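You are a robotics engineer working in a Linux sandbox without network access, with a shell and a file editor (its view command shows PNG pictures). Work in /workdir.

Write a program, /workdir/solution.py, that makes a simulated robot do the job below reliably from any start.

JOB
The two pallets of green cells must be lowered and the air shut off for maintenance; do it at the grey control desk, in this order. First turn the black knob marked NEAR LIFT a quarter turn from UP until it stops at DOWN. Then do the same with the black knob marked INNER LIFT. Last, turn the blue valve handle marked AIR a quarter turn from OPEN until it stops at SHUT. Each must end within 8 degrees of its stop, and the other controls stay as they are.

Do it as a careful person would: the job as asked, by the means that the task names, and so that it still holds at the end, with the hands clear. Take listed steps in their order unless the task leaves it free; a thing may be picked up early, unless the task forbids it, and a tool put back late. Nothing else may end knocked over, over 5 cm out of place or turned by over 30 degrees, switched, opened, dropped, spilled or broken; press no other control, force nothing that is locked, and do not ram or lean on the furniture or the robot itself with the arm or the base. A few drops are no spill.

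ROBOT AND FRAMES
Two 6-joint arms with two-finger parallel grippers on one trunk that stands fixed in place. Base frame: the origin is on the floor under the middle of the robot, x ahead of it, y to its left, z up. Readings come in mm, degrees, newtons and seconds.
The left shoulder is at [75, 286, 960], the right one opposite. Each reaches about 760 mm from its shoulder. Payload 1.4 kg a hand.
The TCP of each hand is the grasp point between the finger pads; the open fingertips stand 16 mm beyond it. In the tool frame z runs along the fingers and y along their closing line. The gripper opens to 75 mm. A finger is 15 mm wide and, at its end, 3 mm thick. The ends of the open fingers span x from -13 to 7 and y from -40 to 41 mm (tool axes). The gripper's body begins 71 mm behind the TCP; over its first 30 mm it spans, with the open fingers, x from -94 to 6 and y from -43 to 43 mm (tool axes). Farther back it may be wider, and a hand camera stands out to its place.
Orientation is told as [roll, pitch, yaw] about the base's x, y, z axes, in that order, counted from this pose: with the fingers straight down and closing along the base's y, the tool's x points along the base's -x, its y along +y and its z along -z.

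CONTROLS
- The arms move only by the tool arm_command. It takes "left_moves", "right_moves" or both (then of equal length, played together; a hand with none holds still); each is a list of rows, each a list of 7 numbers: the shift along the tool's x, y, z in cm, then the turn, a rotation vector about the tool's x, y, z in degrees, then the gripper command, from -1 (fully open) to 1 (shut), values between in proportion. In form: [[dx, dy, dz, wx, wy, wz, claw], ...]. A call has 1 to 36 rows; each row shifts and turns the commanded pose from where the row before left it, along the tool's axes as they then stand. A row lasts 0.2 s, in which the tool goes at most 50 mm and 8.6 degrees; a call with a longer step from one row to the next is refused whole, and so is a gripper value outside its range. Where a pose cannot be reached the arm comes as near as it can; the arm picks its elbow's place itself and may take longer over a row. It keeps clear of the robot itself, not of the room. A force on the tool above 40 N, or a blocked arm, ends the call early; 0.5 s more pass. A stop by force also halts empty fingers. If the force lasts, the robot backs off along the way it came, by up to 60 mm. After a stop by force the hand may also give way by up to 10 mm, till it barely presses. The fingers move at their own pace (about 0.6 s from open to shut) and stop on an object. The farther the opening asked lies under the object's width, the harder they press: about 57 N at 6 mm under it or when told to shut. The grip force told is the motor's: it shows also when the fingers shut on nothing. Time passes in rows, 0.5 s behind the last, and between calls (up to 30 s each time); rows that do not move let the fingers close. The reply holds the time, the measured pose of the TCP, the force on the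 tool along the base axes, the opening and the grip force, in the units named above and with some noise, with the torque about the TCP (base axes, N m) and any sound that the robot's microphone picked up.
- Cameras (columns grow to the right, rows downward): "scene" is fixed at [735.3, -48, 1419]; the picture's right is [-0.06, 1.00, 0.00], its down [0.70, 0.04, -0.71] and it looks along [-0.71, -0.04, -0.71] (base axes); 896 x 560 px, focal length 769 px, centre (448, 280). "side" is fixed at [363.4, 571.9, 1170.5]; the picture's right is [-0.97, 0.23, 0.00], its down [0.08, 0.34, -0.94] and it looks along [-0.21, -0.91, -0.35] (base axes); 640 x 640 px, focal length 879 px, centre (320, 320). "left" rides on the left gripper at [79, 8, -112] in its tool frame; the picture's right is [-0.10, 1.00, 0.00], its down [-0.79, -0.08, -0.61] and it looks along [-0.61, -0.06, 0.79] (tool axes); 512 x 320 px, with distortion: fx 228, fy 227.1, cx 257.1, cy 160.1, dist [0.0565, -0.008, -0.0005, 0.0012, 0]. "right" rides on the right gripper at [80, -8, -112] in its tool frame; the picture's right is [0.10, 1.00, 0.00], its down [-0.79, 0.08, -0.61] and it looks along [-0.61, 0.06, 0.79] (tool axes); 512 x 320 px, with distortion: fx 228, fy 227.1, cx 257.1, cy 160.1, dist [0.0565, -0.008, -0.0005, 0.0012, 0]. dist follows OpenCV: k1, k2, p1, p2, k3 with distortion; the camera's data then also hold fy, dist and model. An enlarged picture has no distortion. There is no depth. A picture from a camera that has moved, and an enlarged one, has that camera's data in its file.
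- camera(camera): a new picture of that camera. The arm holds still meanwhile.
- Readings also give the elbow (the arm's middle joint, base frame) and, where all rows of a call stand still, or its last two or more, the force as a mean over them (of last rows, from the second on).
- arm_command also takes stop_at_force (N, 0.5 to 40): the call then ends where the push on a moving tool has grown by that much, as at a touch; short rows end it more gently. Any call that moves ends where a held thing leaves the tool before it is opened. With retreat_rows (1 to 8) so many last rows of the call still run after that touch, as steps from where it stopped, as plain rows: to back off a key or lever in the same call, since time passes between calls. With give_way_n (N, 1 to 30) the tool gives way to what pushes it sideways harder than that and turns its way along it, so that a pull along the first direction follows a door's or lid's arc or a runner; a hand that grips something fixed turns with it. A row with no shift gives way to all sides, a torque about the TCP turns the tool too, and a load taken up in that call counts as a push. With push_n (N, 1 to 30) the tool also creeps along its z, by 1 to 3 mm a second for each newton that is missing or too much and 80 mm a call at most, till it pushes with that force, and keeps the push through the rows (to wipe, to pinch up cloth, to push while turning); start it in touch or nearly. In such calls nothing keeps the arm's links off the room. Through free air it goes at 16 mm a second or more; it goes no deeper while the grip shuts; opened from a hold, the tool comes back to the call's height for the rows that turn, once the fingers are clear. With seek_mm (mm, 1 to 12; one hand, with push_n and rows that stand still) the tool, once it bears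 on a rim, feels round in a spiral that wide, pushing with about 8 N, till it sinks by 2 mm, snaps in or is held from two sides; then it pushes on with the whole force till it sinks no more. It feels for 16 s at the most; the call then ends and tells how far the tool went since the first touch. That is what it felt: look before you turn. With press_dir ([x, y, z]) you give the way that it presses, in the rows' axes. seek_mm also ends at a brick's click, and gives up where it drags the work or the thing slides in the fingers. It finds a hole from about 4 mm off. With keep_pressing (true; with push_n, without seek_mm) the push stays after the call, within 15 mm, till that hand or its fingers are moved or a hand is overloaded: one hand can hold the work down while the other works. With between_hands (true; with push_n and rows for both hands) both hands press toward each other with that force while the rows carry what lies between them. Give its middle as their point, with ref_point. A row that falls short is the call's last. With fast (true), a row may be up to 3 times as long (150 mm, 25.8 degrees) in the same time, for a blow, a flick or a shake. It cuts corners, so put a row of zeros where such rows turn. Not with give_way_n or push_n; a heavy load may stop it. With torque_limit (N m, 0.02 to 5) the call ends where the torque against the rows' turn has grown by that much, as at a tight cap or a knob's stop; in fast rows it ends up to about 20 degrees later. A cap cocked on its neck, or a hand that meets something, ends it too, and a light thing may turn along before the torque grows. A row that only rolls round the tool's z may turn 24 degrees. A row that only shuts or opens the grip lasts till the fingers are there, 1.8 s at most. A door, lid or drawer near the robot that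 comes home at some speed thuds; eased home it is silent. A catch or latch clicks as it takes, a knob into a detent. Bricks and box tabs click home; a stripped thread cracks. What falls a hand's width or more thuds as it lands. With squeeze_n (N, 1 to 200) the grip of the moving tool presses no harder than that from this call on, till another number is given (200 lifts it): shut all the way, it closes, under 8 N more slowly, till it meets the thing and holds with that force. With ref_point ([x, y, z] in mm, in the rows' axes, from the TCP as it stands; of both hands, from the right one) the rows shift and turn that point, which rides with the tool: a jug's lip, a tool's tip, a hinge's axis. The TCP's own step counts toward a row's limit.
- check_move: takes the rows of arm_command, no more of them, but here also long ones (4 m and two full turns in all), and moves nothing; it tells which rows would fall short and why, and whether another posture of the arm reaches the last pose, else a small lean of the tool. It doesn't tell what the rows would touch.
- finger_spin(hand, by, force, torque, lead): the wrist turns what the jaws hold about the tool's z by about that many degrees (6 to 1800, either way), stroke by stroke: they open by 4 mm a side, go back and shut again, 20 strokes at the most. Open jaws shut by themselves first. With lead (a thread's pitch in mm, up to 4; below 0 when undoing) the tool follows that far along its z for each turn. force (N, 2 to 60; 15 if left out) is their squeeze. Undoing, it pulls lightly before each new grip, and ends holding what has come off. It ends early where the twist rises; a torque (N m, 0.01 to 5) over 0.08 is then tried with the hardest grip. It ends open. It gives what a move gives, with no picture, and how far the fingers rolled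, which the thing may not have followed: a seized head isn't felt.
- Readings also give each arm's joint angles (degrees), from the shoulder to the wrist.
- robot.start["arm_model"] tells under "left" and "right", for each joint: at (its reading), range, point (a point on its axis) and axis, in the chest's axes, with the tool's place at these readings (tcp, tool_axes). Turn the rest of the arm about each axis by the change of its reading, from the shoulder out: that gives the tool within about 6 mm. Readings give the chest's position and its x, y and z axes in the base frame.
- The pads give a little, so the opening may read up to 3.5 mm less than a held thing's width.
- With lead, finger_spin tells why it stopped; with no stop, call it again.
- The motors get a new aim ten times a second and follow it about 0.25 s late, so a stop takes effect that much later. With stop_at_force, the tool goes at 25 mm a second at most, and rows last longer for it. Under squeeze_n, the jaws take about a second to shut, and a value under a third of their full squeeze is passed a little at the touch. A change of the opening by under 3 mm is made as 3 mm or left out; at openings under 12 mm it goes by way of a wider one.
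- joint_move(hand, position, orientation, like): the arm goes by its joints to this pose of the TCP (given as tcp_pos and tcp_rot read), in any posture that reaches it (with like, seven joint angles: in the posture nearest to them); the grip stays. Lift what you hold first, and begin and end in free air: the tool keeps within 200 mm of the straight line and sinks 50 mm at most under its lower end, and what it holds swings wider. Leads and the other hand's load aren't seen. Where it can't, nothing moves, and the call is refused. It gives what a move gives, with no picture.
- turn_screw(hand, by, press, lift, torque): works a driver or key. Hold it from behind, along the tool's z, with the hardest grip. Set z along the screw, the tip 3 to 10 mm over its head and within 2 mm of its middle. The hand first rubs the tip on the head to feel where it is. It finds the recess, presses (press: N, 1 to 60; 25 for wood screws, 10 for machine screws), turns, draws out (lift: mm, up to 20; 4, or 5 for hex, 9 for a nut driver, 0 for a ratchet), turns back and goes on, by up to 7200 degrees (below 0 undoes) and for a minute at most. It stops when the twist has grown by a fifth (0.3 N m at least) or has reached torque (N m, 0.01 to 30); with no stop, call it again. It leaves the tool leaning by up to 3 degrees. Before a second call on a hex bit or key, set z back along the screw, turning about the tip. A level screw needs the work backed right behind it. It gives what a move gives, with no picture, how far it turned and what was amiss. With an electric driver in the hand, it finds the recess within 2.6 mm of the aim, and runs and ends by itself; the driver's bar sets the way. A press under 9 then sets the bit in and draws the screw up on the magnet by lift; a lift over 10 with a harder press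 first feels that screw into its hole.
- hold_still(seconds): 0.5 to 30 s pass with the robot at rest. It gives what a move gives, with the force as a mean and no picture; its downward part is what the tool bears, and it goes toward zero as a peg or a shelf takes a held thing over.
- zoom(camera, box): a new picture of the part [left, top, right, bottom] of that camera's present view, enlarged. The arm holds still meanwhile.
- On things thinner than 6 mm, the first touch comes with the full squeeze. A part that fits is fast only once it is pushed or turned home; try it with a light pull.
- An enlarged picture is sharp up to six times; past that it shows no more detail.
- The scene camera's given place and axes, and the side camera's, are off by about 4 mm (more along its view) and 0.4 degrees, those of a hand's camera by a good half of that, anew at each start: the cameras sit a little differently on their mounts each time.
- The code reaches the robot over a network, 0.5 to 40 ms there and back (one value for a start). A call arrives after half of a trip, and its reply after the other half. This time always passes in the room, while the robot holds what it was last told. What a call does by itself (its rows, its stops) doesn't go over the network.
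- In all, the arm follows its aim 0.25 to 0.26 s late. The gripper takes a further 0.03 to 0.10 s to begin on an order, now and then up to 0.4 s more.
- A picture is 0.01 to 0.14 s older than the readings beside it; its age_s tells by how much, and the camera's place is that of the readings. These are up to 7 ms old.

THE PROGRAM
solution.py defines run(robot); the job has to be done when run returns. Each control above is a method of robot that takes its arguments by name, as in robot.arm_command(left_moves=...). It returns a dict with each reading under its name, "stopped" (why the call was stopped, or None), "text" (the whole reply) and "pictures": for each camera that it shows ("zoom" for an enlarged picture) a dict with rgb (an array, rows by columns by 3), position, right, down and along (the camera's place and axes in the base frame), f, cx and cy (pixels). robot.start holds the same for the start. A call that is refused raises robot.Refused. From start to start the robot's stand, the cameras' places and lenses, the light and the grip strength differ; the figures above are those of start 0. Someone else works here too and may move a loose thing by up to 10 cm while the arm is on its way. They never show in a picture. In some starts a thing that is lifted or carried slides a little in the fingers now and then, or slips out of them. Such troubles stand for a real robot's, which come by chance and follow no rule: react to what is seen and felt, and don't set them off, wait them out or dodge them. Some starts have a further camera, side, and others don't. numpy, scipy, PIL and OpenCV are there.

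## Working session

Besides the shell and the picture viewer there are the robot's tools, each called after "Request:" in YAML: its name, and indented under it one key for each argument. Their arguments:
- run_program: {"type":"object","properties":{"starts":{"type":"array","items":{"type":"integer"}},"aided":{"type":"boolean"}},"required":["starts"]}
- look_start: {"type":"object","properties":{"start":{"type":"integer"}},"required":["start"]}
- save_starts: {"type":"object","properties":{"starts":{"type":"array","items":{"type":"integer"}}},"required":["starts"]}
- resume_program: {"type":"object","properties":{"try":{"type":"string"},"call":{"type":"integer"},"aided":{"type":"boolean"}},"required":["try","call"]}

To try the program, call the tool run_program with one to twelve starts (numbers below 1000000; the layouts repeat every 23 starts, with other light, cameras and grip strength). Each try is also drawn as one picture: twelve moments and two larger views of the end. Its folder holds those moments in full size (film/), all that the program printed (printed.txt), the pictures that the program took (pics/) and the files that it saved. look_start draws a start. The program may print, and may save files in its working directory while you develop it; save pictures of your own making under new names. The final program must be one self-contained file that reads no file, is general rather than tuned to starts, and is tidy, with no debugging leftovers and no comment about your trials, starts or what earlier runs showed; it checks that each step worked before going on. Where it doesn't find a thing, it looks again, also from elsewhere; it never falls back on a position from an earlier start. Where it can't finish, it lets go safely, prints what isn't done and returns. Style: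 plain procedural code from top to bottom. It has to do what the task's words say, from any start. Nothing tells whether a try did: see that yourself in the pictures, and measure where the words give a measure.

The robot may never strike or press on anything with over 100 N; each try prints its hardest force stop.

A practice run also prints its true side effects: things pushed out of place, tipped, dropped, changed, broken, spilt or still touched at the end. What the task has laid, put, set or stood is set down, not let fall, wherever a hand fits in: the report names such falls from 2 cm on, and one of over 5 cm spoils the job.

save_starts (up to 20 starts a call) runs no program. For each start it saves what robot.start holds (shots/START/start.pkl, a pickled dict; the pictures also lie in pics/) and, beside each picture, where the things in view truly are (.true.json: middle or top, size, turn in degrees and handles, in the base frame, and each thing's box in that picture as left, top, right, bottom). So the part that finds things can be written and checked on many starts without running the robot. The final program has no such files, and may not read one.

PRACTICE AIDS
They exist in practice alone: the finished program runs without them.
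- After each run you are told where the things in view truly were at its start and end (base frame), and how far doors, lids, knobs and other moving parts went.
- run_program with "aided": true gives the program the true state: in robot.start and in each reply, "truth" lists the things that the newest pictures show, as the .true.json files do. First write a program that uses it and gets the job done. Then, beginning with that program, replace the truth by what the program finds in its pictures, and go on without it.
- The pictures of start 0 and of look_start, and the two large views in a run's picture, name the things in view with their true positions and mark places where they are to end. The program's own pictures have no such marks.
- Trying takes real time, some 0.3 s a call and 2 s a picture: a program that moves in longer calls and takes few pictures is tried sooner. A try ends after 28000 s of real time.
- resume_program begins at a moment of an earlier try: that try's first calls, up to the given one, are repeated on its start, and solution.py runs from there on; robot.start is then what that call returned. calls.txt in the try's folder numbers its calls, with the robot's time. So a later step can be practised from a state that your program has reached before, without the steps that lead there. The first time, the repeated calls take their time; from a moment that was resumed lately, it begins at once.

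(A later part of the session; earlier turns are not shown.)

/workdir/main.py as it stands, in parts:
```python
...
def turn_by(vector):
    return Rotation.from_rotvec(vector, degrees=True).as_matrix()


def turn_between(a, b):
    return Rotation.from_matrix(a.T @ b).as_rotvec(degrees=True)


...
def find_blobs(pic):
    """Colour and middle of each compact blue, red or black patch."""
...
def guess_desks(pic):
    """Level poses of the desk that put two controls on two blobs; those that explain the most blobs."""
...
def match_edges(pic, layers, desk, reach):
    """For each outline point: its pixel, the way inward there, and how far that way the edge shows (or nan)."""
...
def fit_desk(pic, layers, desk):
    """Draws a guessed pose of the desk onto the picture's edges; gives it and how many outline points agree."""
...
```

Request:
run_program:
  starts: [0,1,2,4]
  aided: true

```text
start 0: the program ran to its end; ended at 175 s after 138 calls; force stops 0; side effects: none; picture: runs/013_start0/film.png
truly, at the start (base frame, mm): near lift switch middle [365.0, -185.0, 812.0], turned to 0.0 degrees (shut 0.0, open 90.0); inner lift switch middle [365.0, -70.0, 812.0], turned to 0.0 degrees (shut 0.0, open 90.0); air valve middle [365.0, 45.0, 811.0], turned to 90.0 degrees (shut 0.0, open 90.0); belt switch middle [365.0, -320.0, 812.0], turned to 0.0 degrees (shut -60.0, open 60.0); reset button middle [460.0, -245.0, 805.0], slid to -0.0 (shut 0.0, open 4.0); emergency stop button middle [460.0, -345.0, 835.0], slid to 0.0 (shut 0.0, open 8.0); main switch middle [460.0, 45.0, 811.0], turned to 90.0 degrees (shut 0.0, open 90.0)
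truly, at the end (base frame, mm): near lift switch middle [365.0, -185.0, 812.0], turned to 89.7 degrees (shut 0.0, open 90.0); inner lift switch middle [365.0, -70.0, 812.0], turned to 89.6 degrees (shut 0.0, open 90.0); air valve middle [365.0, 45.0, 811.0], turned to 0.4 degrees (shut 0.0, open 90.0); belt switch middle [365.0, -320.0, 812.0], turned to 0.0 degrees (shut -60.0, open 60.0); emergency stop button middle [460.0, -345.0, 835.0], slid to 0.0 (shut 0.0, open 8.0); reset button middle [460.0, -245.0, 805.0], slid to -0.0 (shut 0.0, open 4.0)
truly, parts that move: near lift switch turns from 0 (shut) to 90 (open) degrees: 0 at the start, 0 to 89.7 on the way, 89.7 at the end; inner lift switch turns from 0 (shut) to 90 (open) degrees: 0 at the start, 0 to 89.6 on the way, 89.6 at the end; air valve turns from 0 (shut) to 90 (open) degrees: 90 at the start, 0.4 to 90 on the way, 0.4 at the end; belt switch turns from -60 (shut) to 60 (open) degrees: 0 at the start, 0 to 0 on the way, 0 at the end; reset button slides from 0 (shut) to 4 (open) mm: -0 at the start, -0 to -0 on the way, -0 at the end; emergency stop button slides from 0 (shut) to 8 (open) mm: 0 at the start, 0 to 0 on the way, 0 at the end; main switch turns from 0 (shut) to 90 (open) degrees: 90 at the start, 90 to 90 on the way, 90 at the end
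fault case 0
NEAR LIFT: the right arm was stopped (injected stop).
INNER LIFT: the left arm was stopped (injected stop).
AIR: the left arm was stopped (injected stop).
NEAR LIFT is at DOWN, 0.5 degrees from its stop.
INNER LIFT is at DOWN, 0.5 degrees from its stop.
AIR is at SHUT, 0.7 degrees from its stop.
Both lifts are down and the air is shut off.

start 1: the program ran to its end; ended at 77 s after 61 calls; force stops 0; side effects: none; picture: runs/013_start1/film.png
truly, at the start (base frame, mm): near lift switch middle [365.0, -135.0, 812.0], turned to 0.0 degrees (shut 0.0, open 90.0); inner lift switch middle [365.0, -20.0, 812.0], turned to 0.0 degrees (shut 0.0, open 90.0); air valve middle [365.0, 95.0, 811.0], turned to 90.0 degrees (shut 0.0, open 90.0); belt switch middle [365.0, -270.0, 812.0], turned to 0.0 degrees (shut -60.0, open 60.0); main switch middle [460.0, 95.0, 811.0], turned to 90.0 degrees (shut 0.0, open 90.0); reset button middle [460.0, -195.0, 805.0], slid to -0.0 (shut 0.0, open 4.0); emergency stop button middle [460.0, -295.0, 835.0], slid to 0.0 (shut 0.0, open 8.0)
truly, at the end (base frame, mm): near lift switch middle [365.0, -135.0, 812.0], turned to 89.9 degrees (shut 0.0, open 90.0); inner lift switch middle [365.0, -20.0, 812.0], turned to 89.6 degrees (shut 0.0, open 90.0); air valve middle [365.0, 95.0, 811.0], turned to 90.0 degrees (shut 0.0, open 90.0); belt switch middle [365.0, -270.0, 812.0], turned to 0.0 degrees (shut -60.0, open 60.0); emergency stop button middle [460.0, -295.0, 835.0], slid to 0.0 (shut 0.0, open 8.0); reset button middle [460.0, -195.0, 805.0], slid to -0.0 (shut 0.0, open 4.0); main switch middle [460.0, 95.0, 811.0], turned to 90.0 degrees (shut 0.0, open 90.0)
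truly, parts that move: near lift switch turns from 0 (shut) to 90 (open) degrees: 0 at the start, 0 to 89.9 on the way, 89.9 at the end; inner lift switch turns from 0 (shut) to 90 (open) degrees: 0 at the start, 0 to 89.6 on the way, 89.6 at the end; air valve turns from 0 (shut) to 90 (open) degrees: 90 at the start, 90 to 90 on the way, 90 at the end; belt switch turns from -60 (shut) to 60 (open) degrees: 0 at the start, 0 to 0 on the way, 0 at the end; main switch turns from 0 (shut) to 90 (open) degrees: 90 at the start, 90 to 90 on the way, 90 at the end; reset button slides from 0 (shut) to 4 (open) mm: -0 at the start, -0 to -0 on the way, -0 at the end; emergency stop button slides from 0 (shut) to 8 (open) mm: 0 at the start, 0 to 0 on the way, 0 at the end
fault case 1
INNER LIFT: the left camera does not show the desk clearly.
INNER LIFT: the left camera does not show the desk clearly.
INNER LIFT: the left camera does not show the desk clearly.
INNER LIFT: the left camera does not show the desk clearly.
Stopping: INNER LIFT could not be brought to its stop.
Not done: INNER LIFT, AIR.

start 2: the program ran to its end; ended at 124 s after 106 calls; force stops 0; side effects: none; picture: runs/013_start2/film.png
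truly, at the start (base frame, mm): near lift switch middle [365.0, -85.0, 812.0], turned to 0.0 degrees (shut 0.0, open 90.0); inner lift switch middle [365.0, 30.0, 812.0], turned to 0.0 degrees (shut 0.0, open 90.0); air valve middle [365.0, 145.0, 811.0], turned to 90.0 degrees (shut 0.0, open 90.0); main switch middle [460.0, 145.0, 811.0], turned to 90.0 degrees (shut 0.0, open 90.0); belt switch middle [365.0, -220.0, 812.0], turned to 0.0 degrees (shut -60.0, open 60.0); reset button middle [460.0, -145.0, 805.0], slid to -0.0 (shut 0.0, open 4.0); emergency stop button middle [460.0, -245.0, 835.0], slid to 0.0 (shut 0.0, open 8.0)
truly, at the end (base frame, mm): near lift switch middle [365.0, -85.0, 812.0], turned to 89.5 degrees (shut 0.0, open 90.0); inner lift switch middle [365.0, 30.0, 812.0], turned to 89.7 degrees (shut 0.0, open 90.0); air valve middle [365.0, 145.0, 811.0], turned to 0.3 degrees (shut 0.0, open 90.0); belt switch middle [365.0, -220.0, 812.0], turned to 0.0 degrees (shut -60.0, open 60.0); emergency stop button middle [460.0, -245.0, 835.0], slid to 0.0 (shut 0.0, open 8.0); main switch middle [460.0, 145.0, 811.0], turned to 90.0 degrees (shut 0.0, open 90.0); reset button middle [460.0, -145.0, 805.0], slid to -0.0 (shut 0.0, open 4.0)
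truly, parts that move: near lift switch turns from 0 (shut) to 90 (open) degrees: 0 at the start, 0 to 89.5 on the way, 89.5 at the end; inner lift switch turns from 0 (shut) to 90 (open) degrees: 0 at the start, 0 to 89.7 on the way, 89.7 at the end; air valve turns from 0 (shut) to 90 (open) degrees: 90 at the start, 0.3 to 90 on the way, 0.3 at the end; main switch turns from 0 (shut) to 90 (open) degrees: 90 at the start, 90 to 90 on the way, 90 at the end; belt switch turns from -60 (shut) to 60 (open) degrees: 0 at the start, 0 to 0 on the way, 0 at the end; reset button slides from 0 (shut) to 4 (open) mm: -0 at the start, -0 to -0 on the way, -0 at the end; emergency stop button slides from 0 (shut) to 8 (open) mm: 0 at the start, 0 to 0 on the way, 0 at the end
fault case 2
NEAR LIFT: the fingers do not hold the bar (opening 0 mm).
INNER LIFT is at DOWN, 7.6 degrees from its stop.
NEAR LIFT is at DOWN, 4.2 degrees from its stop.
AIR is at SHUT, 0.2 degrees from its stop.
Both lifts are down and the air is shut off.

start 4: the program ran to its end; ended at 158 s after 133 calls; force stops 0; side effects: none; picture: runs/013_start4/film.png
truly, at the start (base frame, mm): near lift switch middle [365.0, -135.0, 812.0], turned to 0.0 degrees (shut 0.0, open 90.0); inner lift switch middle [365.0, -20.0, 812.0], turned to 0.0 degrees (shut 0.0, open 90.0); air valve middle [365.0, 95.0, 811.0], turned to 90.0 degrees (shut 0.0, open 90.0); belt switch middle [365.0, -270.0, 812.0], turned to 0.0 degrees (shut -60.0, open 60.0); reset button middle [460.0, -195.0, 805.0], slid to -0.0 (shut 0.0, open 4.0); emergency stop button middle [460.0, -295.0, 835.0], slid to 0.0 (shut 0.0, open 8.0); main switch middle [460.0, 95.0, 811.0], turned to 90.0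 degrees (shut 0.0, open 90.0)
truly, at the end (base frame, mm): near lift switch middle [365.0, -135.0, 812.0], turned to 89.9 degrees (shut 0.0, open 90.0); inner lift switch middle [365.0, -20.0, 812.0], turned to 89.6 degrees (shut 0.0, open 90.0); air valve middle [365.0, 95.0, 811.0], turned to 0.3 degrees (shut 0.0, open 90.0); belt switch middle [365.0, -270.0, 812.0], turned to 0.0 degrees (shut -60.0, open 60.0); emergency stop button middle [460.0, -295.0, 835.0], slid to 0.0 (shut 0.0, open 8.0); reset button middle [460.0, -195.0, 805.0], slid to -0.0 (shut 0.0, open 4.0); main switch middle [460.0, 95.0, 811.0], turned to 90.0 degrees (shut 0.0, open 90.0)
truly, parts that move: near lift switch turns from 0 (shut) to 90 (open) degrees: 0 at the start, 0 to 89.9 on the way, 89.9 at the end; inner lift switch turns from 0 (shut) to 90 (open) degrees: 0 at the start, 0 to 89.6 on the way, 89.6 at the end; air valve turns from 0 (shut) to 90 (open) degrees: 90 at the start, 0.3 to 90 on the way, 0.3 at the end; belt switch turns from -60 (shut) to 60 (open) degrees: 0 at the start, 0 to 0 on the way, 0 at the end; reset button slides from 0 (shut) to 4 (open) mm: -0 at the start, -0 to -0 on the way, -0 at the end; emergency stop button slides from 0 (shut) to 8 (open) mm: 0 at the start, 0 to 0 on the way, 0 at the end; main switch turns from 0 (shut) to 90 (open) degrees: 90 at the start, 90 to 90 on the way, 90 at the end
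fault case 4
NEAR LIFT: the fingers do not hold the bar (opening 28 mm).
NEAR LIFT: the fingers do not hold the bar (opening 28 mm).
INNER LIFT: the fingers do not hold the bar (opening 28 mm).
NEAR LIFT is at DOWN, 0.2 degrees from its stop.
INNER LIFT is at DOWN, 0.6 degrees from its stop.
AIR is at SHUT, 0.6 degrees from its stop.
Both lifts are down and the air is shut off.
```

```bash
cd /workdir && grep -v "^cmd" runs/013_start2/trace.txt | cut -c1-140; ls runs/013_start2/pics/*.png | tail -8; python3 -c "
from PIL import Image
import glob
fs=sorted(glob.glob('runs/013_start2/pics/*.png'))[-6:]
W=Image.new('RGB',(1536,1440))
for i,f in enumerate(fs):
    W.paste(Image.open(f).convert('RGB').resize((768,480),Image.LANCZOS),((i%2)*768,(i//2)*480))
W.save('/tmp/a.png')"
```

```text
desk 322 [370.2 146.5 804. ] [ 0.   0.  -0.2]
  sight 329 [ -80.9 -102.3  114.9] [-2.  -8.2  2.6] bias [-1.7  2.   2.5] [ 7.3 11.8 -3.5]
names 0 [ 89.   11.2  -4.1 -22. ]
names -115 [12.6 80.6 52.3 14.4]
names -230 [ 1.8 40.5 74.5 18.9]
names -365 [0. 0. 0. 0.]
grip -230 left 15
  sight 250 [ -44.4 -227.7   85.6] [ -0.1 -15.   -0.1] bias [-1.7  1.5  2.2] [ 7.3 13.  -8.2]
mount True left [ 0.7 -5.5  2.6]
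  sight 337 [  -5.7 -232.4   74.7] [  0.6 -15.6   0.4] bias [-1.5  1.4  2.4] [5.  9.1 0.2]
pointer -230 180.130978620112
  sight 261 [  -0.7 -231.7   57.1] [  0.3 -15.5   0.1] bias [-1.4  1.5  2.3] [ 5.7  8.4 -0.1]
  sight 298 [  -1.8 -228.1   48.1] [  0.2 -14.4   0.3] bias [-1.5  1.6  2.6] [6.8 9.3 0.1]
  sight 290 [  -1.5 -228.3   48. ] [  0.2 -14.5  -0. ] bias [-1.4  1.5  2.5] [ 6.7  9.6 -0.2]
  sight 317 [  -1.8 -227.3   48.1] [  0.4 -14.6   0.1] bias [-1.4  1.6  2.6] [ 7.9 10.5 -0.4]
  sight 305 [  -1.5 -228.8   51.2] [  0.2 -14.7   0.1] bias [-1.3  1.6  2.6] [ 7.6 10.3 -0.7]
  sight 315 [  -2.3 -231.8   46.3] [ -0.2 -15.2  -0.1] bias [-1.4  1.6  2.5] [ 7.9 10.4 -0.3]
  sight 365 [ -12.9 -232.7   79.4] [ -0.4 -15.4   0.3] bias [-1.4  1.5  2.5] [ 6.7  9.  -0.9]
pointer -230 180.09568242449197
  sight 317 [  -4.3 -235.4   70.1] [ -1.5 -16.2   0.5] bias [-1.4  1.6  2.3] [5.4 8.2 0.1]
  sight 296 [  -2.8 -226.8   48.5] [  0.7 -14.5   0.1] bias [-1.4  1.6  2.3] [6.1 9.2 0.2]
  sight 213 [  -0.2 -229.6   48.2] [  0.1 -15.6  -0.3] bias [-1.5  1.1  2.2] [ 4.4  9.1 -1.2]
  sight 312 [  -2.  -228.1   54. ] [  0.6 -14.6  -0.2] bias [-1.3  1.6  2.4] [ 6.5  9.2 -0.6]
  sight 306 [  -1.2 -230.2   50.3] [ -0.  -14.8   0.1] bias [-1.3  1.6  2.3] [ 6.4  9.2 -0.3]
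  sight 241 [  -1.2 -230.    42.6] [ -0.3 -14.8  -0. ] bias [-1.5  1.6  2.2] [ 7.1  9.9 -0.5]
  sight 140 [   0.7 -219.2   74.7] [  0.3 -15.4 -90.2] bias [-1.4  1.8  2.3] [ 6.6  9.  -6.2]
pointer -230 89.26891053643169
grip -115 left 10
  sight 340 [  -1.1 -117.    79.2] [ -0.6 -10.   -0.2] bias [-1.7  1.4  2.3] [5.2 9.  1. ]
pointer -115 179.9753762068721
  sight 298 [   0.5 -116.1   63.4] [ -1.  -11.5   0.1] bias [-1.8  1.   2.4] [3.9 9.2 1.9]
  sight 249 [  -1.2 -113.    51.4] [  0.1 -10.1  -0. ] bias [-1.7  1.   2.4] [4.5 9.6 1.4]
  sight 281 [  -1.9 -112.7   48.8] [ 0.4 -9.7  0.1] bias [-1.7  1.1  2.5] [4.8 9.5 1.3]
  sight 312 [   0.6 -114.8   44.4] [ 0.2 -9.9  0.3] bias [-1.6  1.2  2.6] [ 6.1 10.8  2. ]
  sight 265 [   0.5 -115.2   41.2] [ -0.1 -10.2   0.4] bias [-1.7  0.9  2.7] [ 5.  10.7  1.3]
  sight 232 [  -3.2 -112.2   69.6] [ -0.3  -9.3 -90. ] bias [-0.9  0.9  2.5] [1.9 8.7 0.6]
pointer -115 90.25076158447072
grip 0 left 10
  sight 192 [ 2.9 -1.8 75. ] [  1.2 -10.  -89.5] bias [-1.1  0.3  3.1] [-0.5  7.2  1.2]
pointer 0 90.58265928588021
  sight 262 [ 1.9  1.5 62.6] [  0.6 -10.9 -89.9] bias [-1.3  0.8  2.8] [1.6 8.5 3.1]
  sight 221 [ 1.3  1.7 52.8] [ -0.1 -10.6 -89.3] bias [-1.5  0.7  3.1] [ 2.7 10.6  2.8]
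  sight 193 [ 0.3  2.7 48.4] [ -0.3 -10.1 -89.2] bias [-1.4  0.7  3.2] [ 2.5 10.5  2.6]
  sight 201 [ 0.7  0.4 43.2] [  0.  -10.2 -89.4] bias [-1.4  0.8  3.1] [ 2.9 10.3  2.7]
  sight 259 [-0.9 -2.2 70.6] [-0.4 -9.7 -0.5] bias [-2.2  0.9  2.3] [ 4.4 10.4  1.7]
pointer 0 179.5496720375554
  sight 182 [ -64.6 -105.   109.3] [-1.7 -7.4 -0.4] bias [-3.3  3.3  1.7] [27.1 20.1 -5.8]
pointer -230 None
pointer -115 82.3655614038659
pointer 0 None
  sight 342 [-94.5 -75.6 125.4] [  2.8 -11.9 -23.7] bias [-1.5  1.2  2.7] [5.2 8.8 0.7]
pointer -230 94.20767620340753
pointer 0 179.77779448655915
runs/013_start2/pics/112_zoom.png
runs/013_start2/pics/115_left.png
runs/013_start2/pics/116_zoom.png
runs/013_start2/pics/117_zoom.png
runs/013_start2/pics/118_zoom.png
runs/013_start2/pics/120_left.png
runs/013_start2/pics/121_zoom.png
runs/013_start2/pics/122_zoom.png
```

View /tmp/a.png

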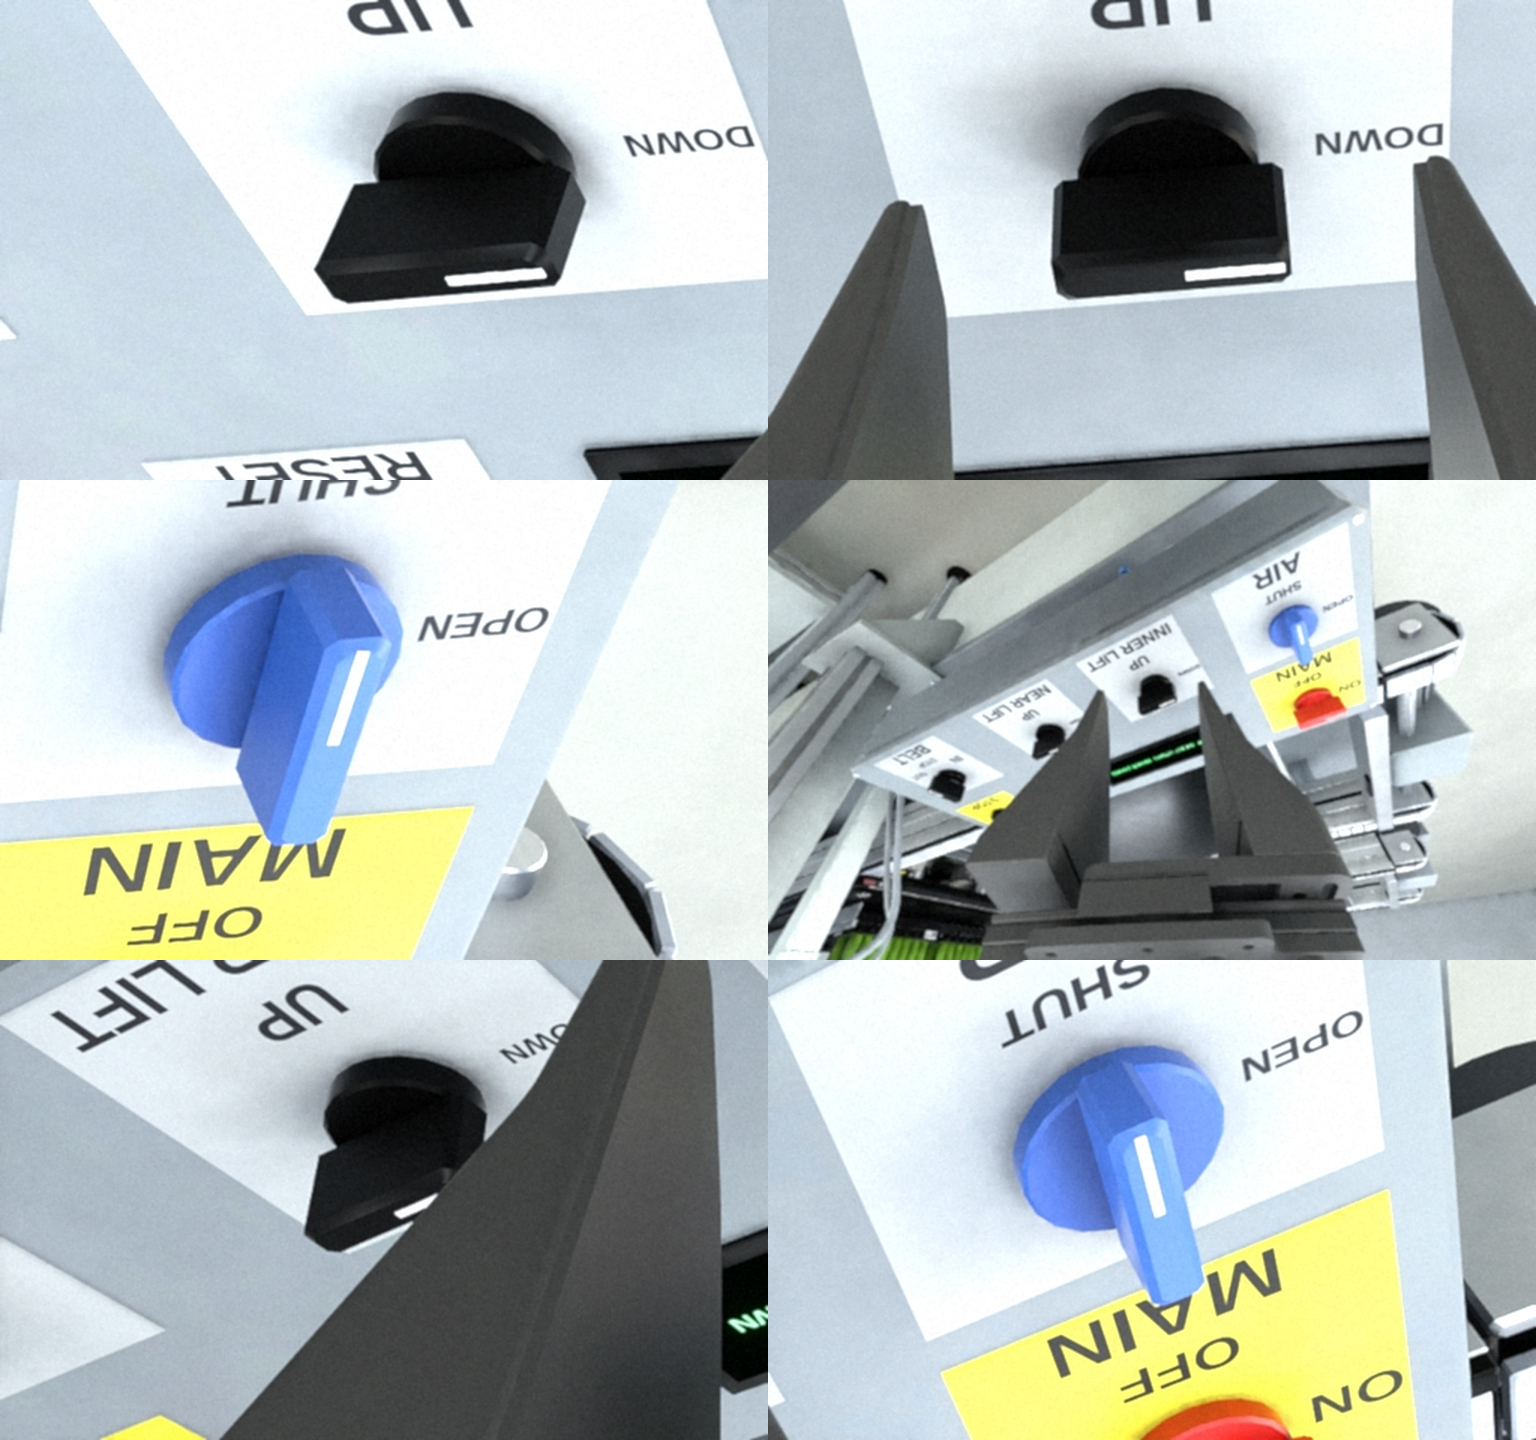

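```bash
cd /workdir && cat > edg.py <<'E'
import json,sys,glob,numpy as np,cv2,main as M
from PIL import Image
np.set_printoptions(precision=1,suppress=True,linewidth=200)
def load(p):
    d=json.load(open(p[:-4]+'.json')); d['rgb']=np.array(Image.open(p).convert('RGB')); d['position']=np.array(d['position'],float); return d
def layers(pic):
    rgb = np.log(cv2.GaussianBlur(pic["rgb"].astype(np.float32), (0, 0), 0.7) + 8)
    return rgb.mean(2), rgb[..., :2].mean(2) - rgb[..., 2]
def draw(p,desk,reach=2,s=3):
    px,ac,sh=M.match_edges(p,layers(p),desk,reach)
    im=cv2.resize(p['rgb'],None,fx=s,fy=s,interpolation=cv2.INTER_CUBIC)
    for q,a,h in zip(px,ac,sh):
        if np.abs(q).max()>2000: continue
        c=(255,0,0) if np.isnan(h) else (0,200,0) if abs(h)<.8 else (255,0,255)
        q=q if np.isnan(h) else q+a*h
        cv2.circle(im,tuple(np.round((q+.5)*s-.5).astype(int)),2,c,-1)
    return im
if __name__=='__main__':
    p=load('runs/013_start2/pics/115_left.png'); L=layers(p)
    print(M.find_blobs(p))
    best=None
    for g in M.guess_desks(p):
        d,n=M.fit_desk(p,L,g); print(g[1],'->',d[1],M.turn_between(np.eye(3),d[0]),n)
    rng=np.random.default_rng(0); fits=[]
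    for k in range(40):
        g=M.turn_by(rng.normal(0,1.5,3)),np.array([365,145,800.])+rng.normal(0,4,3)
        fits.append(M.fit_desk(p,L,g))
    print(sorted(n for d,n in fits))
    d,n=max(fits,key=lambda f:f[1]); print(d[1],M.turn_between(np.eye(3),d[0]))
    Image.fromarray(np.vstack([draw(p,d)[:620],draw(p,d,12)[:620]])).save('/tmp/a.png')
E
python3 edg.py
```

```text
[('blue', array([353.6, 128. ])), ('red', array([ 66.3, 218.7])), ('red', array([342.2, 180.7])), ('black', array([ 42.7, 156.4])), ('black', array([156.3, 146.3])), ('black', array([254.2, 138.2])), ('black', array([ 77.2, 199.7])), ('black', array([ 92.6, 313. ])), ('black', array([305.2, 276.1])), ('black', array([182.5, 182.4])), ('black', array([92. ,  3.3])), ('black', array([294.6, 151. ])), ('black', array([217.1, 154.1]))]
[382.1 139.8 802.8] -> [365.7 141.4 825.2] [ 3.3 -3.3 -1.9] 182
[380.7 139.  804.3] -> [365.7 141.4 825.2] [ 3.3 -3.3 -1.9] 182
[384.2 138.7 802.1] -> [365.7 141.4 825.1] [ 3.3 -3.3 -1.9] 182
[379.8 138.6 805.2] -> [365.7 141.4 825.2] [ 3.3 -3.3 -1.9] 182
[381.4 139.  806.1] -> [365.6 141.4 825.2] [ 3.3 -3.3 -1.9] 181
[384.7 134.1 798.5] -> [365.7 141.4 825.2] [ 3.3 -3.3 -1.9] 182
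[384.9 146.  807.8] -> [368.2 141.2 820.9] [ 2.5 -3.  -1.3] 164
[377.3 143.6 813. ] -> [365.7 141.4 825.2] [ 3.3 -3.3 -1.9] 182
[68, 73, 112, 114, 142, 145, 152, 154, 165, 165, 165, 169, 171, 171, 171, 172, 175, 181, 181, 181, 181, 182, 182, 182, 182, 182, 182, 182, 182, 182, 182, 182, 182, 183, 183, 185, 227, 227, 227, 227]
[374.1 140.7 818.7] [ 2.1 -1.8 -2.1]
```

View /tmp/a.png

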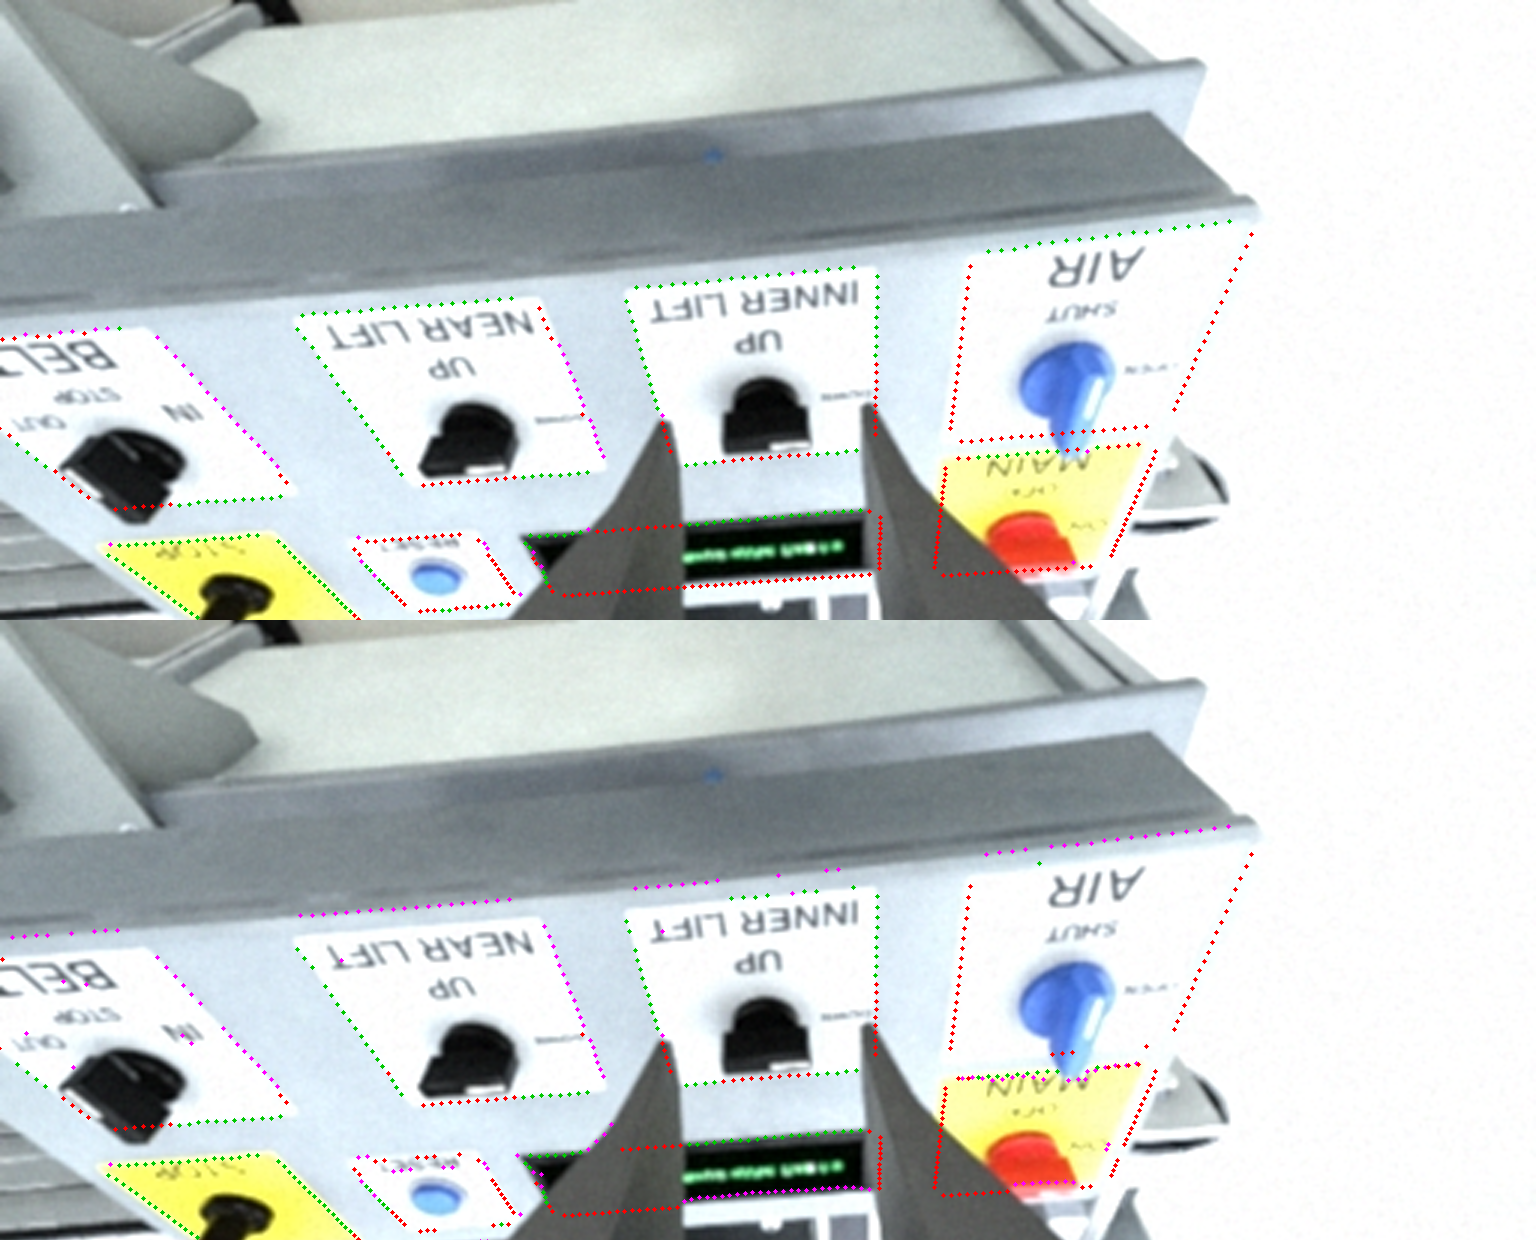

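```bash
cd /workdir && nproc && cat > expo.py <<'E'
import glob,json,numpy as np,main as M,cv2
from edg import *
res=[]
for d in glob.glob('shots/*'):
    n=int(d.split('/')[1]); off=0 if n%23 in (0,3,6,9,12) else 50 if n%23 in (1,4,7,10,13,15,17,19,21) else 100
    for h in ('left','right'):
        p=load(f'{d}/pics/000_{h}.png')
        g=p['rgb'][:190]
        res.append(((g.min(2)>=250).mean(),np.percentile(g.mean(2),90),n,h))
res.sort(reverse=True)
print([(round(a,2),int(b),n,h) for a,b,n,h in res[:16]])
print(np.percentile([r[1] for r in res],[0,5,25,50,75,95,100]))
print([(int(b),n,h) for a,b,n,h in sorted(res,key=lambda r:r[1])[:10]])
print([(round(a,2),int(b),n,h) for a,b,n,h in res if n==2])
E
python3 expo.py
```

```text
2
[(np.float64(0.5), 255, 2, 'left'), (np.float64(0.43), 255, 78, 'left'), (np.float64(0.38), 255, 196, 'right'), (np.float64(0.11), 253, 121, 'right'), (np.float64(0.09), 249, 26, 'left'), (np.float64(0.04), 250, 60, 'left'), (np.float64(0.02), 250, 48, 'right'), (np.float64(0.01), 244, 50, 'right'), (np.float64(0.01), 243, 33, 'right'), (np.float64(0.01), 248, 216, 'right'), (np.float64(0.01), 239, 69, 'right'), (np.float64(0.01), 237, 52, 'left'), (np.float64(0.01), 240, 104, 'right'), (np.float64(0.01), 233, 147, 'right'), (np.float64(0.01), 233, 75, 'right'), (np.float64(0.01), 227, 167, 'right')]
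[150.3 179.6 197.  209.  224.  246.7 255. ]
[(150, 213, 'right'), (153, 24, 'left'), (164, 144, 'left'), (167, 16, 'right'), (170, 47, 'left'), (170, 39, 'right'), (173, 44, 'left'), (175, 207, 'right'), (176, 43, 'right'), (177, 57, 'right')]
[(np.float64(0.5), 255, 2, 'left'), (np.float64(0.0), 228, 2, 'right')]
```

```bash
cd /workdir && python3 -c "
from PIL import Image
L=[(2,'left'),(78,'left'),(196,'right'),(121,'right'),(26,'left'),(60,'left'),(213,'right'),(24,'left'),(144,'left')]
W=Image.new('RGB',(1536,960))
for i,(n,h) in enumerate(L):
    W.paste(Image.open(f'shots/{n}/pics/000_{h}.png').convert('RGB'),((i%3)*512,(i//3)*320))
W.save('/tmp/a.png')"; cat main.py trace.py > solution.py
```

```text
(no output)
```

View /tmp/a.png

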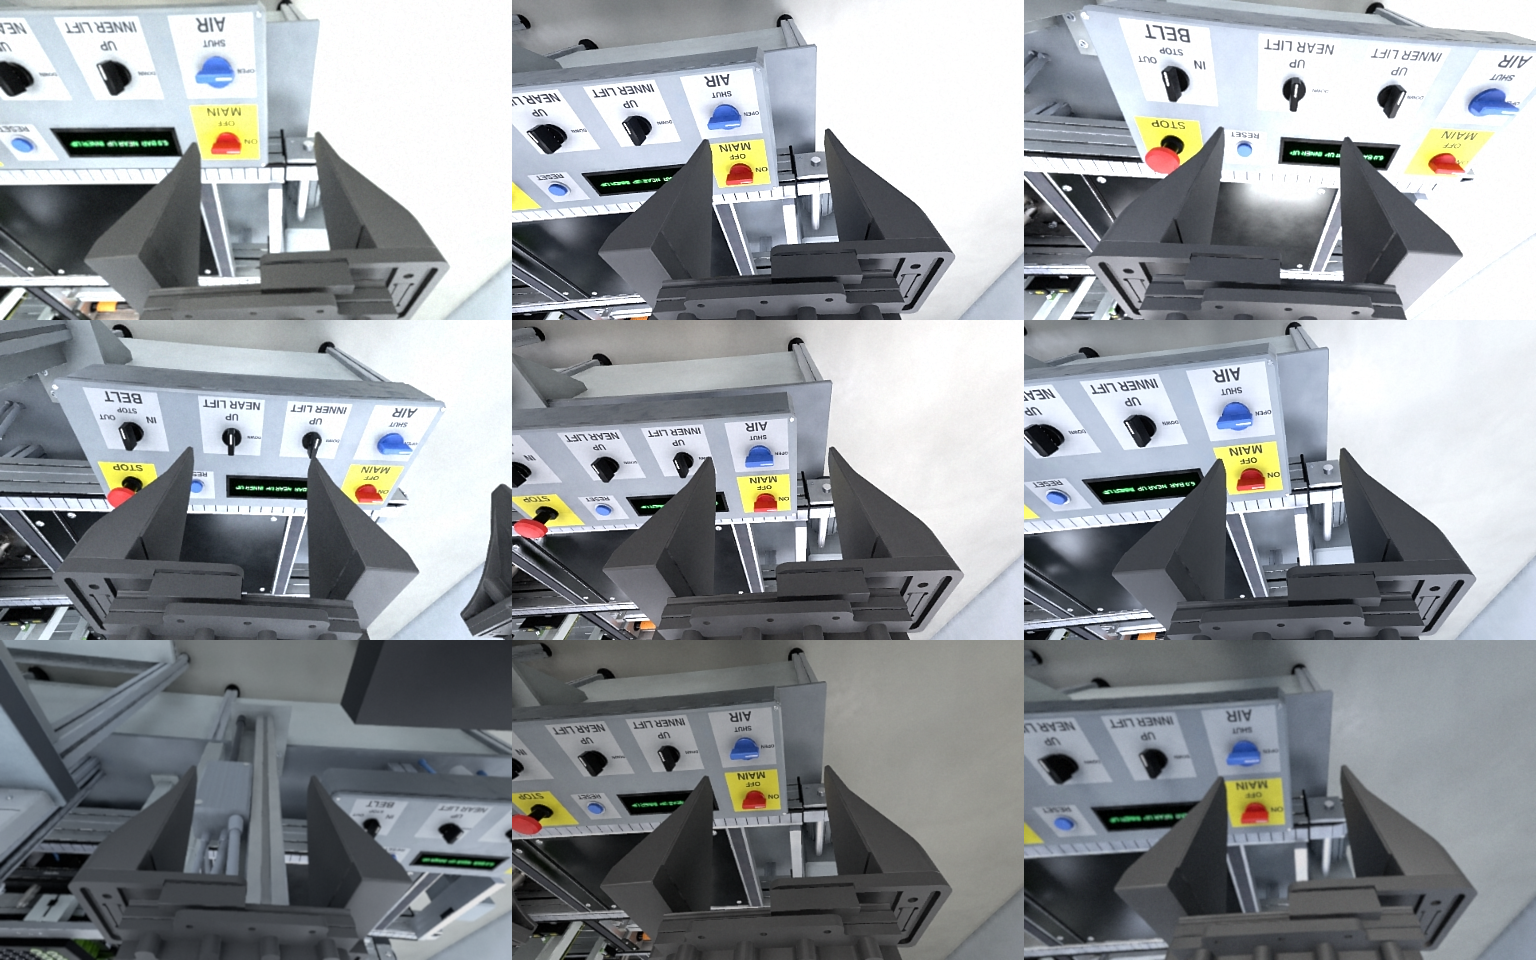

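Request:
run_program:
  starts: [78,196,24,144]

```text
start 78: the program ran to its end; ended at 121 s after 85 calls; force stops 0; side effects: none; picture: runs/014_start78/film.png
truly, at the start (base frame, mm): near lift switch middle [365.0, -185.0, 812.0], turned to 0.0 degrees (shut 0.0, open 90.0); inner lift switch middle [365.0, -70.0, 812.0], turned to 0.0 degrees (shut 0.0, open 90.0); air valve middle [365.0, 45.0, 811.0], turned to 90.0 degrees (shut 0.0, open 90.0); belt switch middle [365.0, -320.0, 812.0], turned to 0.0 degrees (shut -60.0, open 60.0); reset button middle [460.0, -245.0, 805.0], slid to -0.0 (shut 0.0, open 4.0); main switch middle [460.0, 45.0, 811.0], turned to 90.0 degrees (shut 0.0, open 90.0); emergency stop button middle [460.0, -345.0, 835.0], slid to 0.0 (shut 0.0, open 8.0)
truly, at the end (base frame, mm): near lift switch middle [365.0, -185.0, 812.0], turned to 90.0 degrees (shut 0.0, open 90.0); inner lift switch middle [365.0, -70.0, 812.0], turned to 89.7 degrees (shut 0.0, open 90.0); air valve middle [365.0, 45.0, 811.0], turned to 0.3 degrees (shut 0.0, open 90.0); belt switch middle [365.0, -320.0, 812.0], turned to 0.0 degrees (shut -60.0, open 60.0); emergency stop button middle [460.0, -345.0, 835.0], slid to 0.0 (shut 0.0, open 8.0); reset button middle [460.0, -245.0, 805.0], slid to -0.0 (shut 0.0, open 4.0)
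truly, parts that move: near lift switch turns from 0 (shut) to 90 (open) degrees: 0 at the start, 0 to 90 on the way, 90 at the end; inner lift switch turns from 0 (shut) to 90 (open) degrees: 0 at the start, 0 to 89.7 on the way, 89.7 at the end; air valve turns from 0 (shut) to 90 (open) degrees: 90 at the start, 0.3 to 90 on the way, 0.3 at the end; belt switch turns from -60 (shut) to 60 (open) degrees: 0 at the start, 0 to 0 on the way, 0 at the end; reset button slides from 0 (shut) to 4 (open) mm: -0 at the start, -0 to -0 on the way, -0 at the end; main switch turns from 0 (shut) to 90 (open) degrees: 90 at the start, 90 to 90 on the way, 90 at the end; emergency stop button slides from 0 (shut) to 8 (open) mm: 0 at the start, 0 to 0 on the way, 0 at the end
NEAR LIFT is at DOWN, 0.1 degrees from its stop.
INNER LIFT is at DOWN, 0.6 degrees from its stop.
AIR is at SHUT, 0.2 degrees from its stop.
Both lifts are down and the air is shut off.

start 196: the program ran to its end; ended at 122 s after 83 calls; force stops 0; side effects: none; picture: runs/014_start196/film.png
truly, at the start (base frame, mm): near lift switch middle [365.0, -185.0, 812.0], turned to 0.0 degrees (shut 0.0, open 90.0); inner lift switch middle [365.0, -70.0, 812.0], turned to 0.0 degrees (shut 0.0, open 90.0); air valve middle [365.0, 45.0, 811.0], turned to 90.0 degrees (shut 0.0, open 90.0); belt switch middle [365.0, -320.0, 812.0], turned to 0.0 degrees (shut -60.0, open 60.0); reset button middle [460.0, -245.0, 805.0], slid to -0.0 (shut 0.0, open 4.0); emergency stop button middle [460.0, -345.0, 835.0], slid to 0.0 (shut 0.0, open 8.0); main switch middle [460.0, 45.0, 811.0], turned to 90.0 degrees (shut 0.0, open 90.0)
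truly, at the end (base frame, mm): near lift switch middle [365.0, -185.0, 812.0], turned to 89.4 degrees (shut 0.0, open 90.0); inner lift switch middle [365.0, -70.0, 812.0], turned to 89.7 degrees (shut 0.0, open 90.0); air valve middle [365.0, 45.0, 811.0], turned to 0.3 degrees (shut 0.0, open 90.0); belt switch middle [365.0, -320.0, 812.0], turned to 0.0 degrees (shut -60.0, open 60.0); emergency stop button middle [460.0, -345.0, 835.0], slid to 0.0 (shut 0.0, open 8.0); reset button middle [460.0, -245.0, 805.0], slid to -0.0 (shut 0.0, open 4.0)
truly, parts that move: near lift switch turns from 0 (shut) to 90 (open) degrees: 0 at the start, 0 to 89.4 on the way, 89.4 at the end; inner lift switch turns from 0 (shut) to 90 (open) degrees: 0 at the start, 0 to 89.7 on the way, 89.7 at the end; air valve turns from 0 (shut) to 90 (open) degrees: 90 at the start, 0.3 to 90 on the way, 0.3 at the end; belt switch turns from -60 (shut) to 60 (open) degrees: 0 at the start, 0 to 0 on the way, 0 at the end; reset button slides from 0 (shut) to 4 (open) mm: -0 at the start, -0 to -0 on the way, -0 at the end; emergency stop button slides from 0 (shut) to 8 (open) mm: 0 at the start, 0 to 0 on the way, 0 at the end; main switch turns from 0 (shut) to 90 (open) degrees: 90 at the start, 90 to 90 on the way, 90 at the end
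NEAR LIFT is at DOWN, 0.6 degrees from its stop.
INNER LIFT is at DOWN, 0.5 degrees from its stop.
AIR is at SHUT, 0.6 degrees from its stop.
Both lifts are down and the air is shut off.

start 24: the program ran to its end; ended at 121 s after 85 calls; force stops 0; side effects: none; picture: runs/014_start24/film.png
truly, at the start (base frame, mm): near lift switch middle [365.0, -135.0, 812.0], turned to 0.0 degrees (shut 0.0, open 90.0); inner lift switch middle [365.0, -20.0, 812.0], turned to 0.0 degrees (shut 0.0, open 90.0); air valve middle [365.0, 95.0, 811.0], turned to 90.0 degrees (shut 0.0, open 90.0); belt switch middle [365.0, -270.0, 812.0], turned to 0.0 degrees (shut -60.0, open 60.0); reset button middle [460.0, -195.0, 805.0], slid to -0.0 (shut 0.0, open 4.0); emergency stop button middle [460.0, -295.0, 835.0], slid to 0.0 (shut 0.0, open 8.0); main switch middle [460.0, 95.0, 811.0], turned to 90.0 degrees (shut 0.0, open 90.0)
truly, at the end (base frame, mm): near lift switch middle [365.0, -135.0, 812.0], turned to 89.9 degrees (shut 0.0, open 90.0); inner lift switch middle [365.0, -20.0, 812.0], turned to 89.8 degrees (shut 0.0, open 90.0); air valve middle [365.0, 95.0, 811.0], turned to 0.4 degrees (shut 0.0, open 90.0); belt switch middle [365.0, -270.0, 812.0], turned to 0.0 degrees (shut -60.0, open 60.0); emergency stop button middle [460.0, -295.0, 835.0], slid to 0.0 (shut 0.0, open 8.0); reset button middle [460.0, -195.0, 805.0], slid to -0.0 (shut 0.0, open 4.0); main switch middle [460.0, 95.0, 811.0], turned to 90.0 degrees (shut 0.0, open 90.0)
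truly, parts that move: near lift switch turns from 0 (shut) to 90 (open) degrees: 0 at the start, 0 to 89.9 on the way, 89.9 at the end; inner lift switch turns from 0 (shut) to 90 (open) degrees: 0 at the start, 0 to 89.8 on the way, 89.8 at the end; air valve turns from 0 (shut) to 90 (open) degrees: 90 at the start, 0.4 to 90 on the way, 0.4 at the end; belt switch turns from -60 (shut) to 60 (open) degrees: 0 at the start, 0 to 0 on the way, 0 at the end; reset button slides from 0 (shut) to 4 (open) mm: -0 at the start, -0 to -0 on the way, -0 at the end; emergency stop button slides from 0 (shut) to 8 (open) mm: 0 at the start, 0 to 0 on the way, 0 at the end; main switch turns from 0 (shut) to 90 (open) degrees: 90 at the start, 90 to 90 on the way, 90 at the end
NEAR LIFT is at DOWN, 0.3 degrees from its stop.
INNER LIFT is at DOWN, 0.5 degrees from its stop.
AIR is at SHUT, 0.5 degrees from its stop.
Both lifts are down and the air is shut off.

start 144: the program ran to its end; ended at 125 s after 93 calls; force stops 0; side effects: none; picture: runs/014_start144/film.png
truly, at the start (base frame, mm): near lift switch middle [365.0, -185.0, 812.0], turned to 0.0 degrees (shut 0.0, open 90.0); inner lift switch middle [365.0, -70.0, 812.0], turned to 0.0 degrees (shut 0.0, open 90.0); air valve middle [365.0, 45.0, 811.0], turned to 90.0 degrees (shut 0.0, open 90.0); belt switch middle [365.0, -320.0, 812.0], turned to 0.0 degrees (shut -60.0, open 60.0); main switch middle [460.0, 45.0, 811.0], turned to 90.0 degrees (shut 0.0, open 90.0); reset button middle [460.0, -245.0, 805.0], slid to -0.0 (shut 0.0, open 4.0)
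truly, at the end (base frame, mm): near lift switch middle [365.0, -185.0, 812.0], turned to 90.0 degrees (shut 0.0, open 90.0); inner lift switch middle [365.0, -70.0, 812.0], turned to 89.6 degrees (shut 0.0, open 90.0); air valve middle [365.0, 45.0, 811.0], turned to 0.3 degrees (shut 0.0, open 90.0); belt switch middle [365.0, -320.0, 812.0], turned to 0.0 degrees (shut -60.0, open 60.0); emergency stop button middle [460.0, -345.0, 835.0], slid to 0.0 (shut 0.0, open 8.0); reset button middle [460.0, -245.0, 805.0], slid to -0.0 (shut 0.0, open 4.0); main switch middle [460.0, 45.0, 811.0], turned to 90.0 degrees (shut 0.0, open 90.0)
truly, parts that move: near lift switch turns from 0 (shut) to 90 (open) degrees: 0 at the start, 0 to 90 on the way, 90 at the end; inner lift switch turns from 0 (shut) to 90 (open) degrees: 0 at the start, 0 to 89.6 on the way, 89.6 at the end; air valve turns from 0 (shut) to 90 (open) degrees: 90 at the start, 0.3 to 90 on the way, 0.3 at the end; belt switch turns from -60 (shut) to 60 (open) degrees: 0 at the start, 0 to 0 on the way, 0 at the end; main switch turns from 0 (shut) to 90 (open) degrees: 90 at the start, 90 to 90 on the way, 90 at the end; reset button slides from 0 (shut) to 4 (open) mm: -0 at the start, -0 to -0 on the way, -0 at the end; emergency stop button slides from 0 (shut) to 8 (open) mm: 0 at the start, 0 to 0 on the way, 0 at the end
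NEAR LIFT is at DOWN, 0.2 degrees from its stop.
INNER LIFT is at DOWN, 0.5 degrees from its stop.
AIR is at SHUT, 0.5 degrees from its stop.
Both lifts are down and the air is shut off.
```

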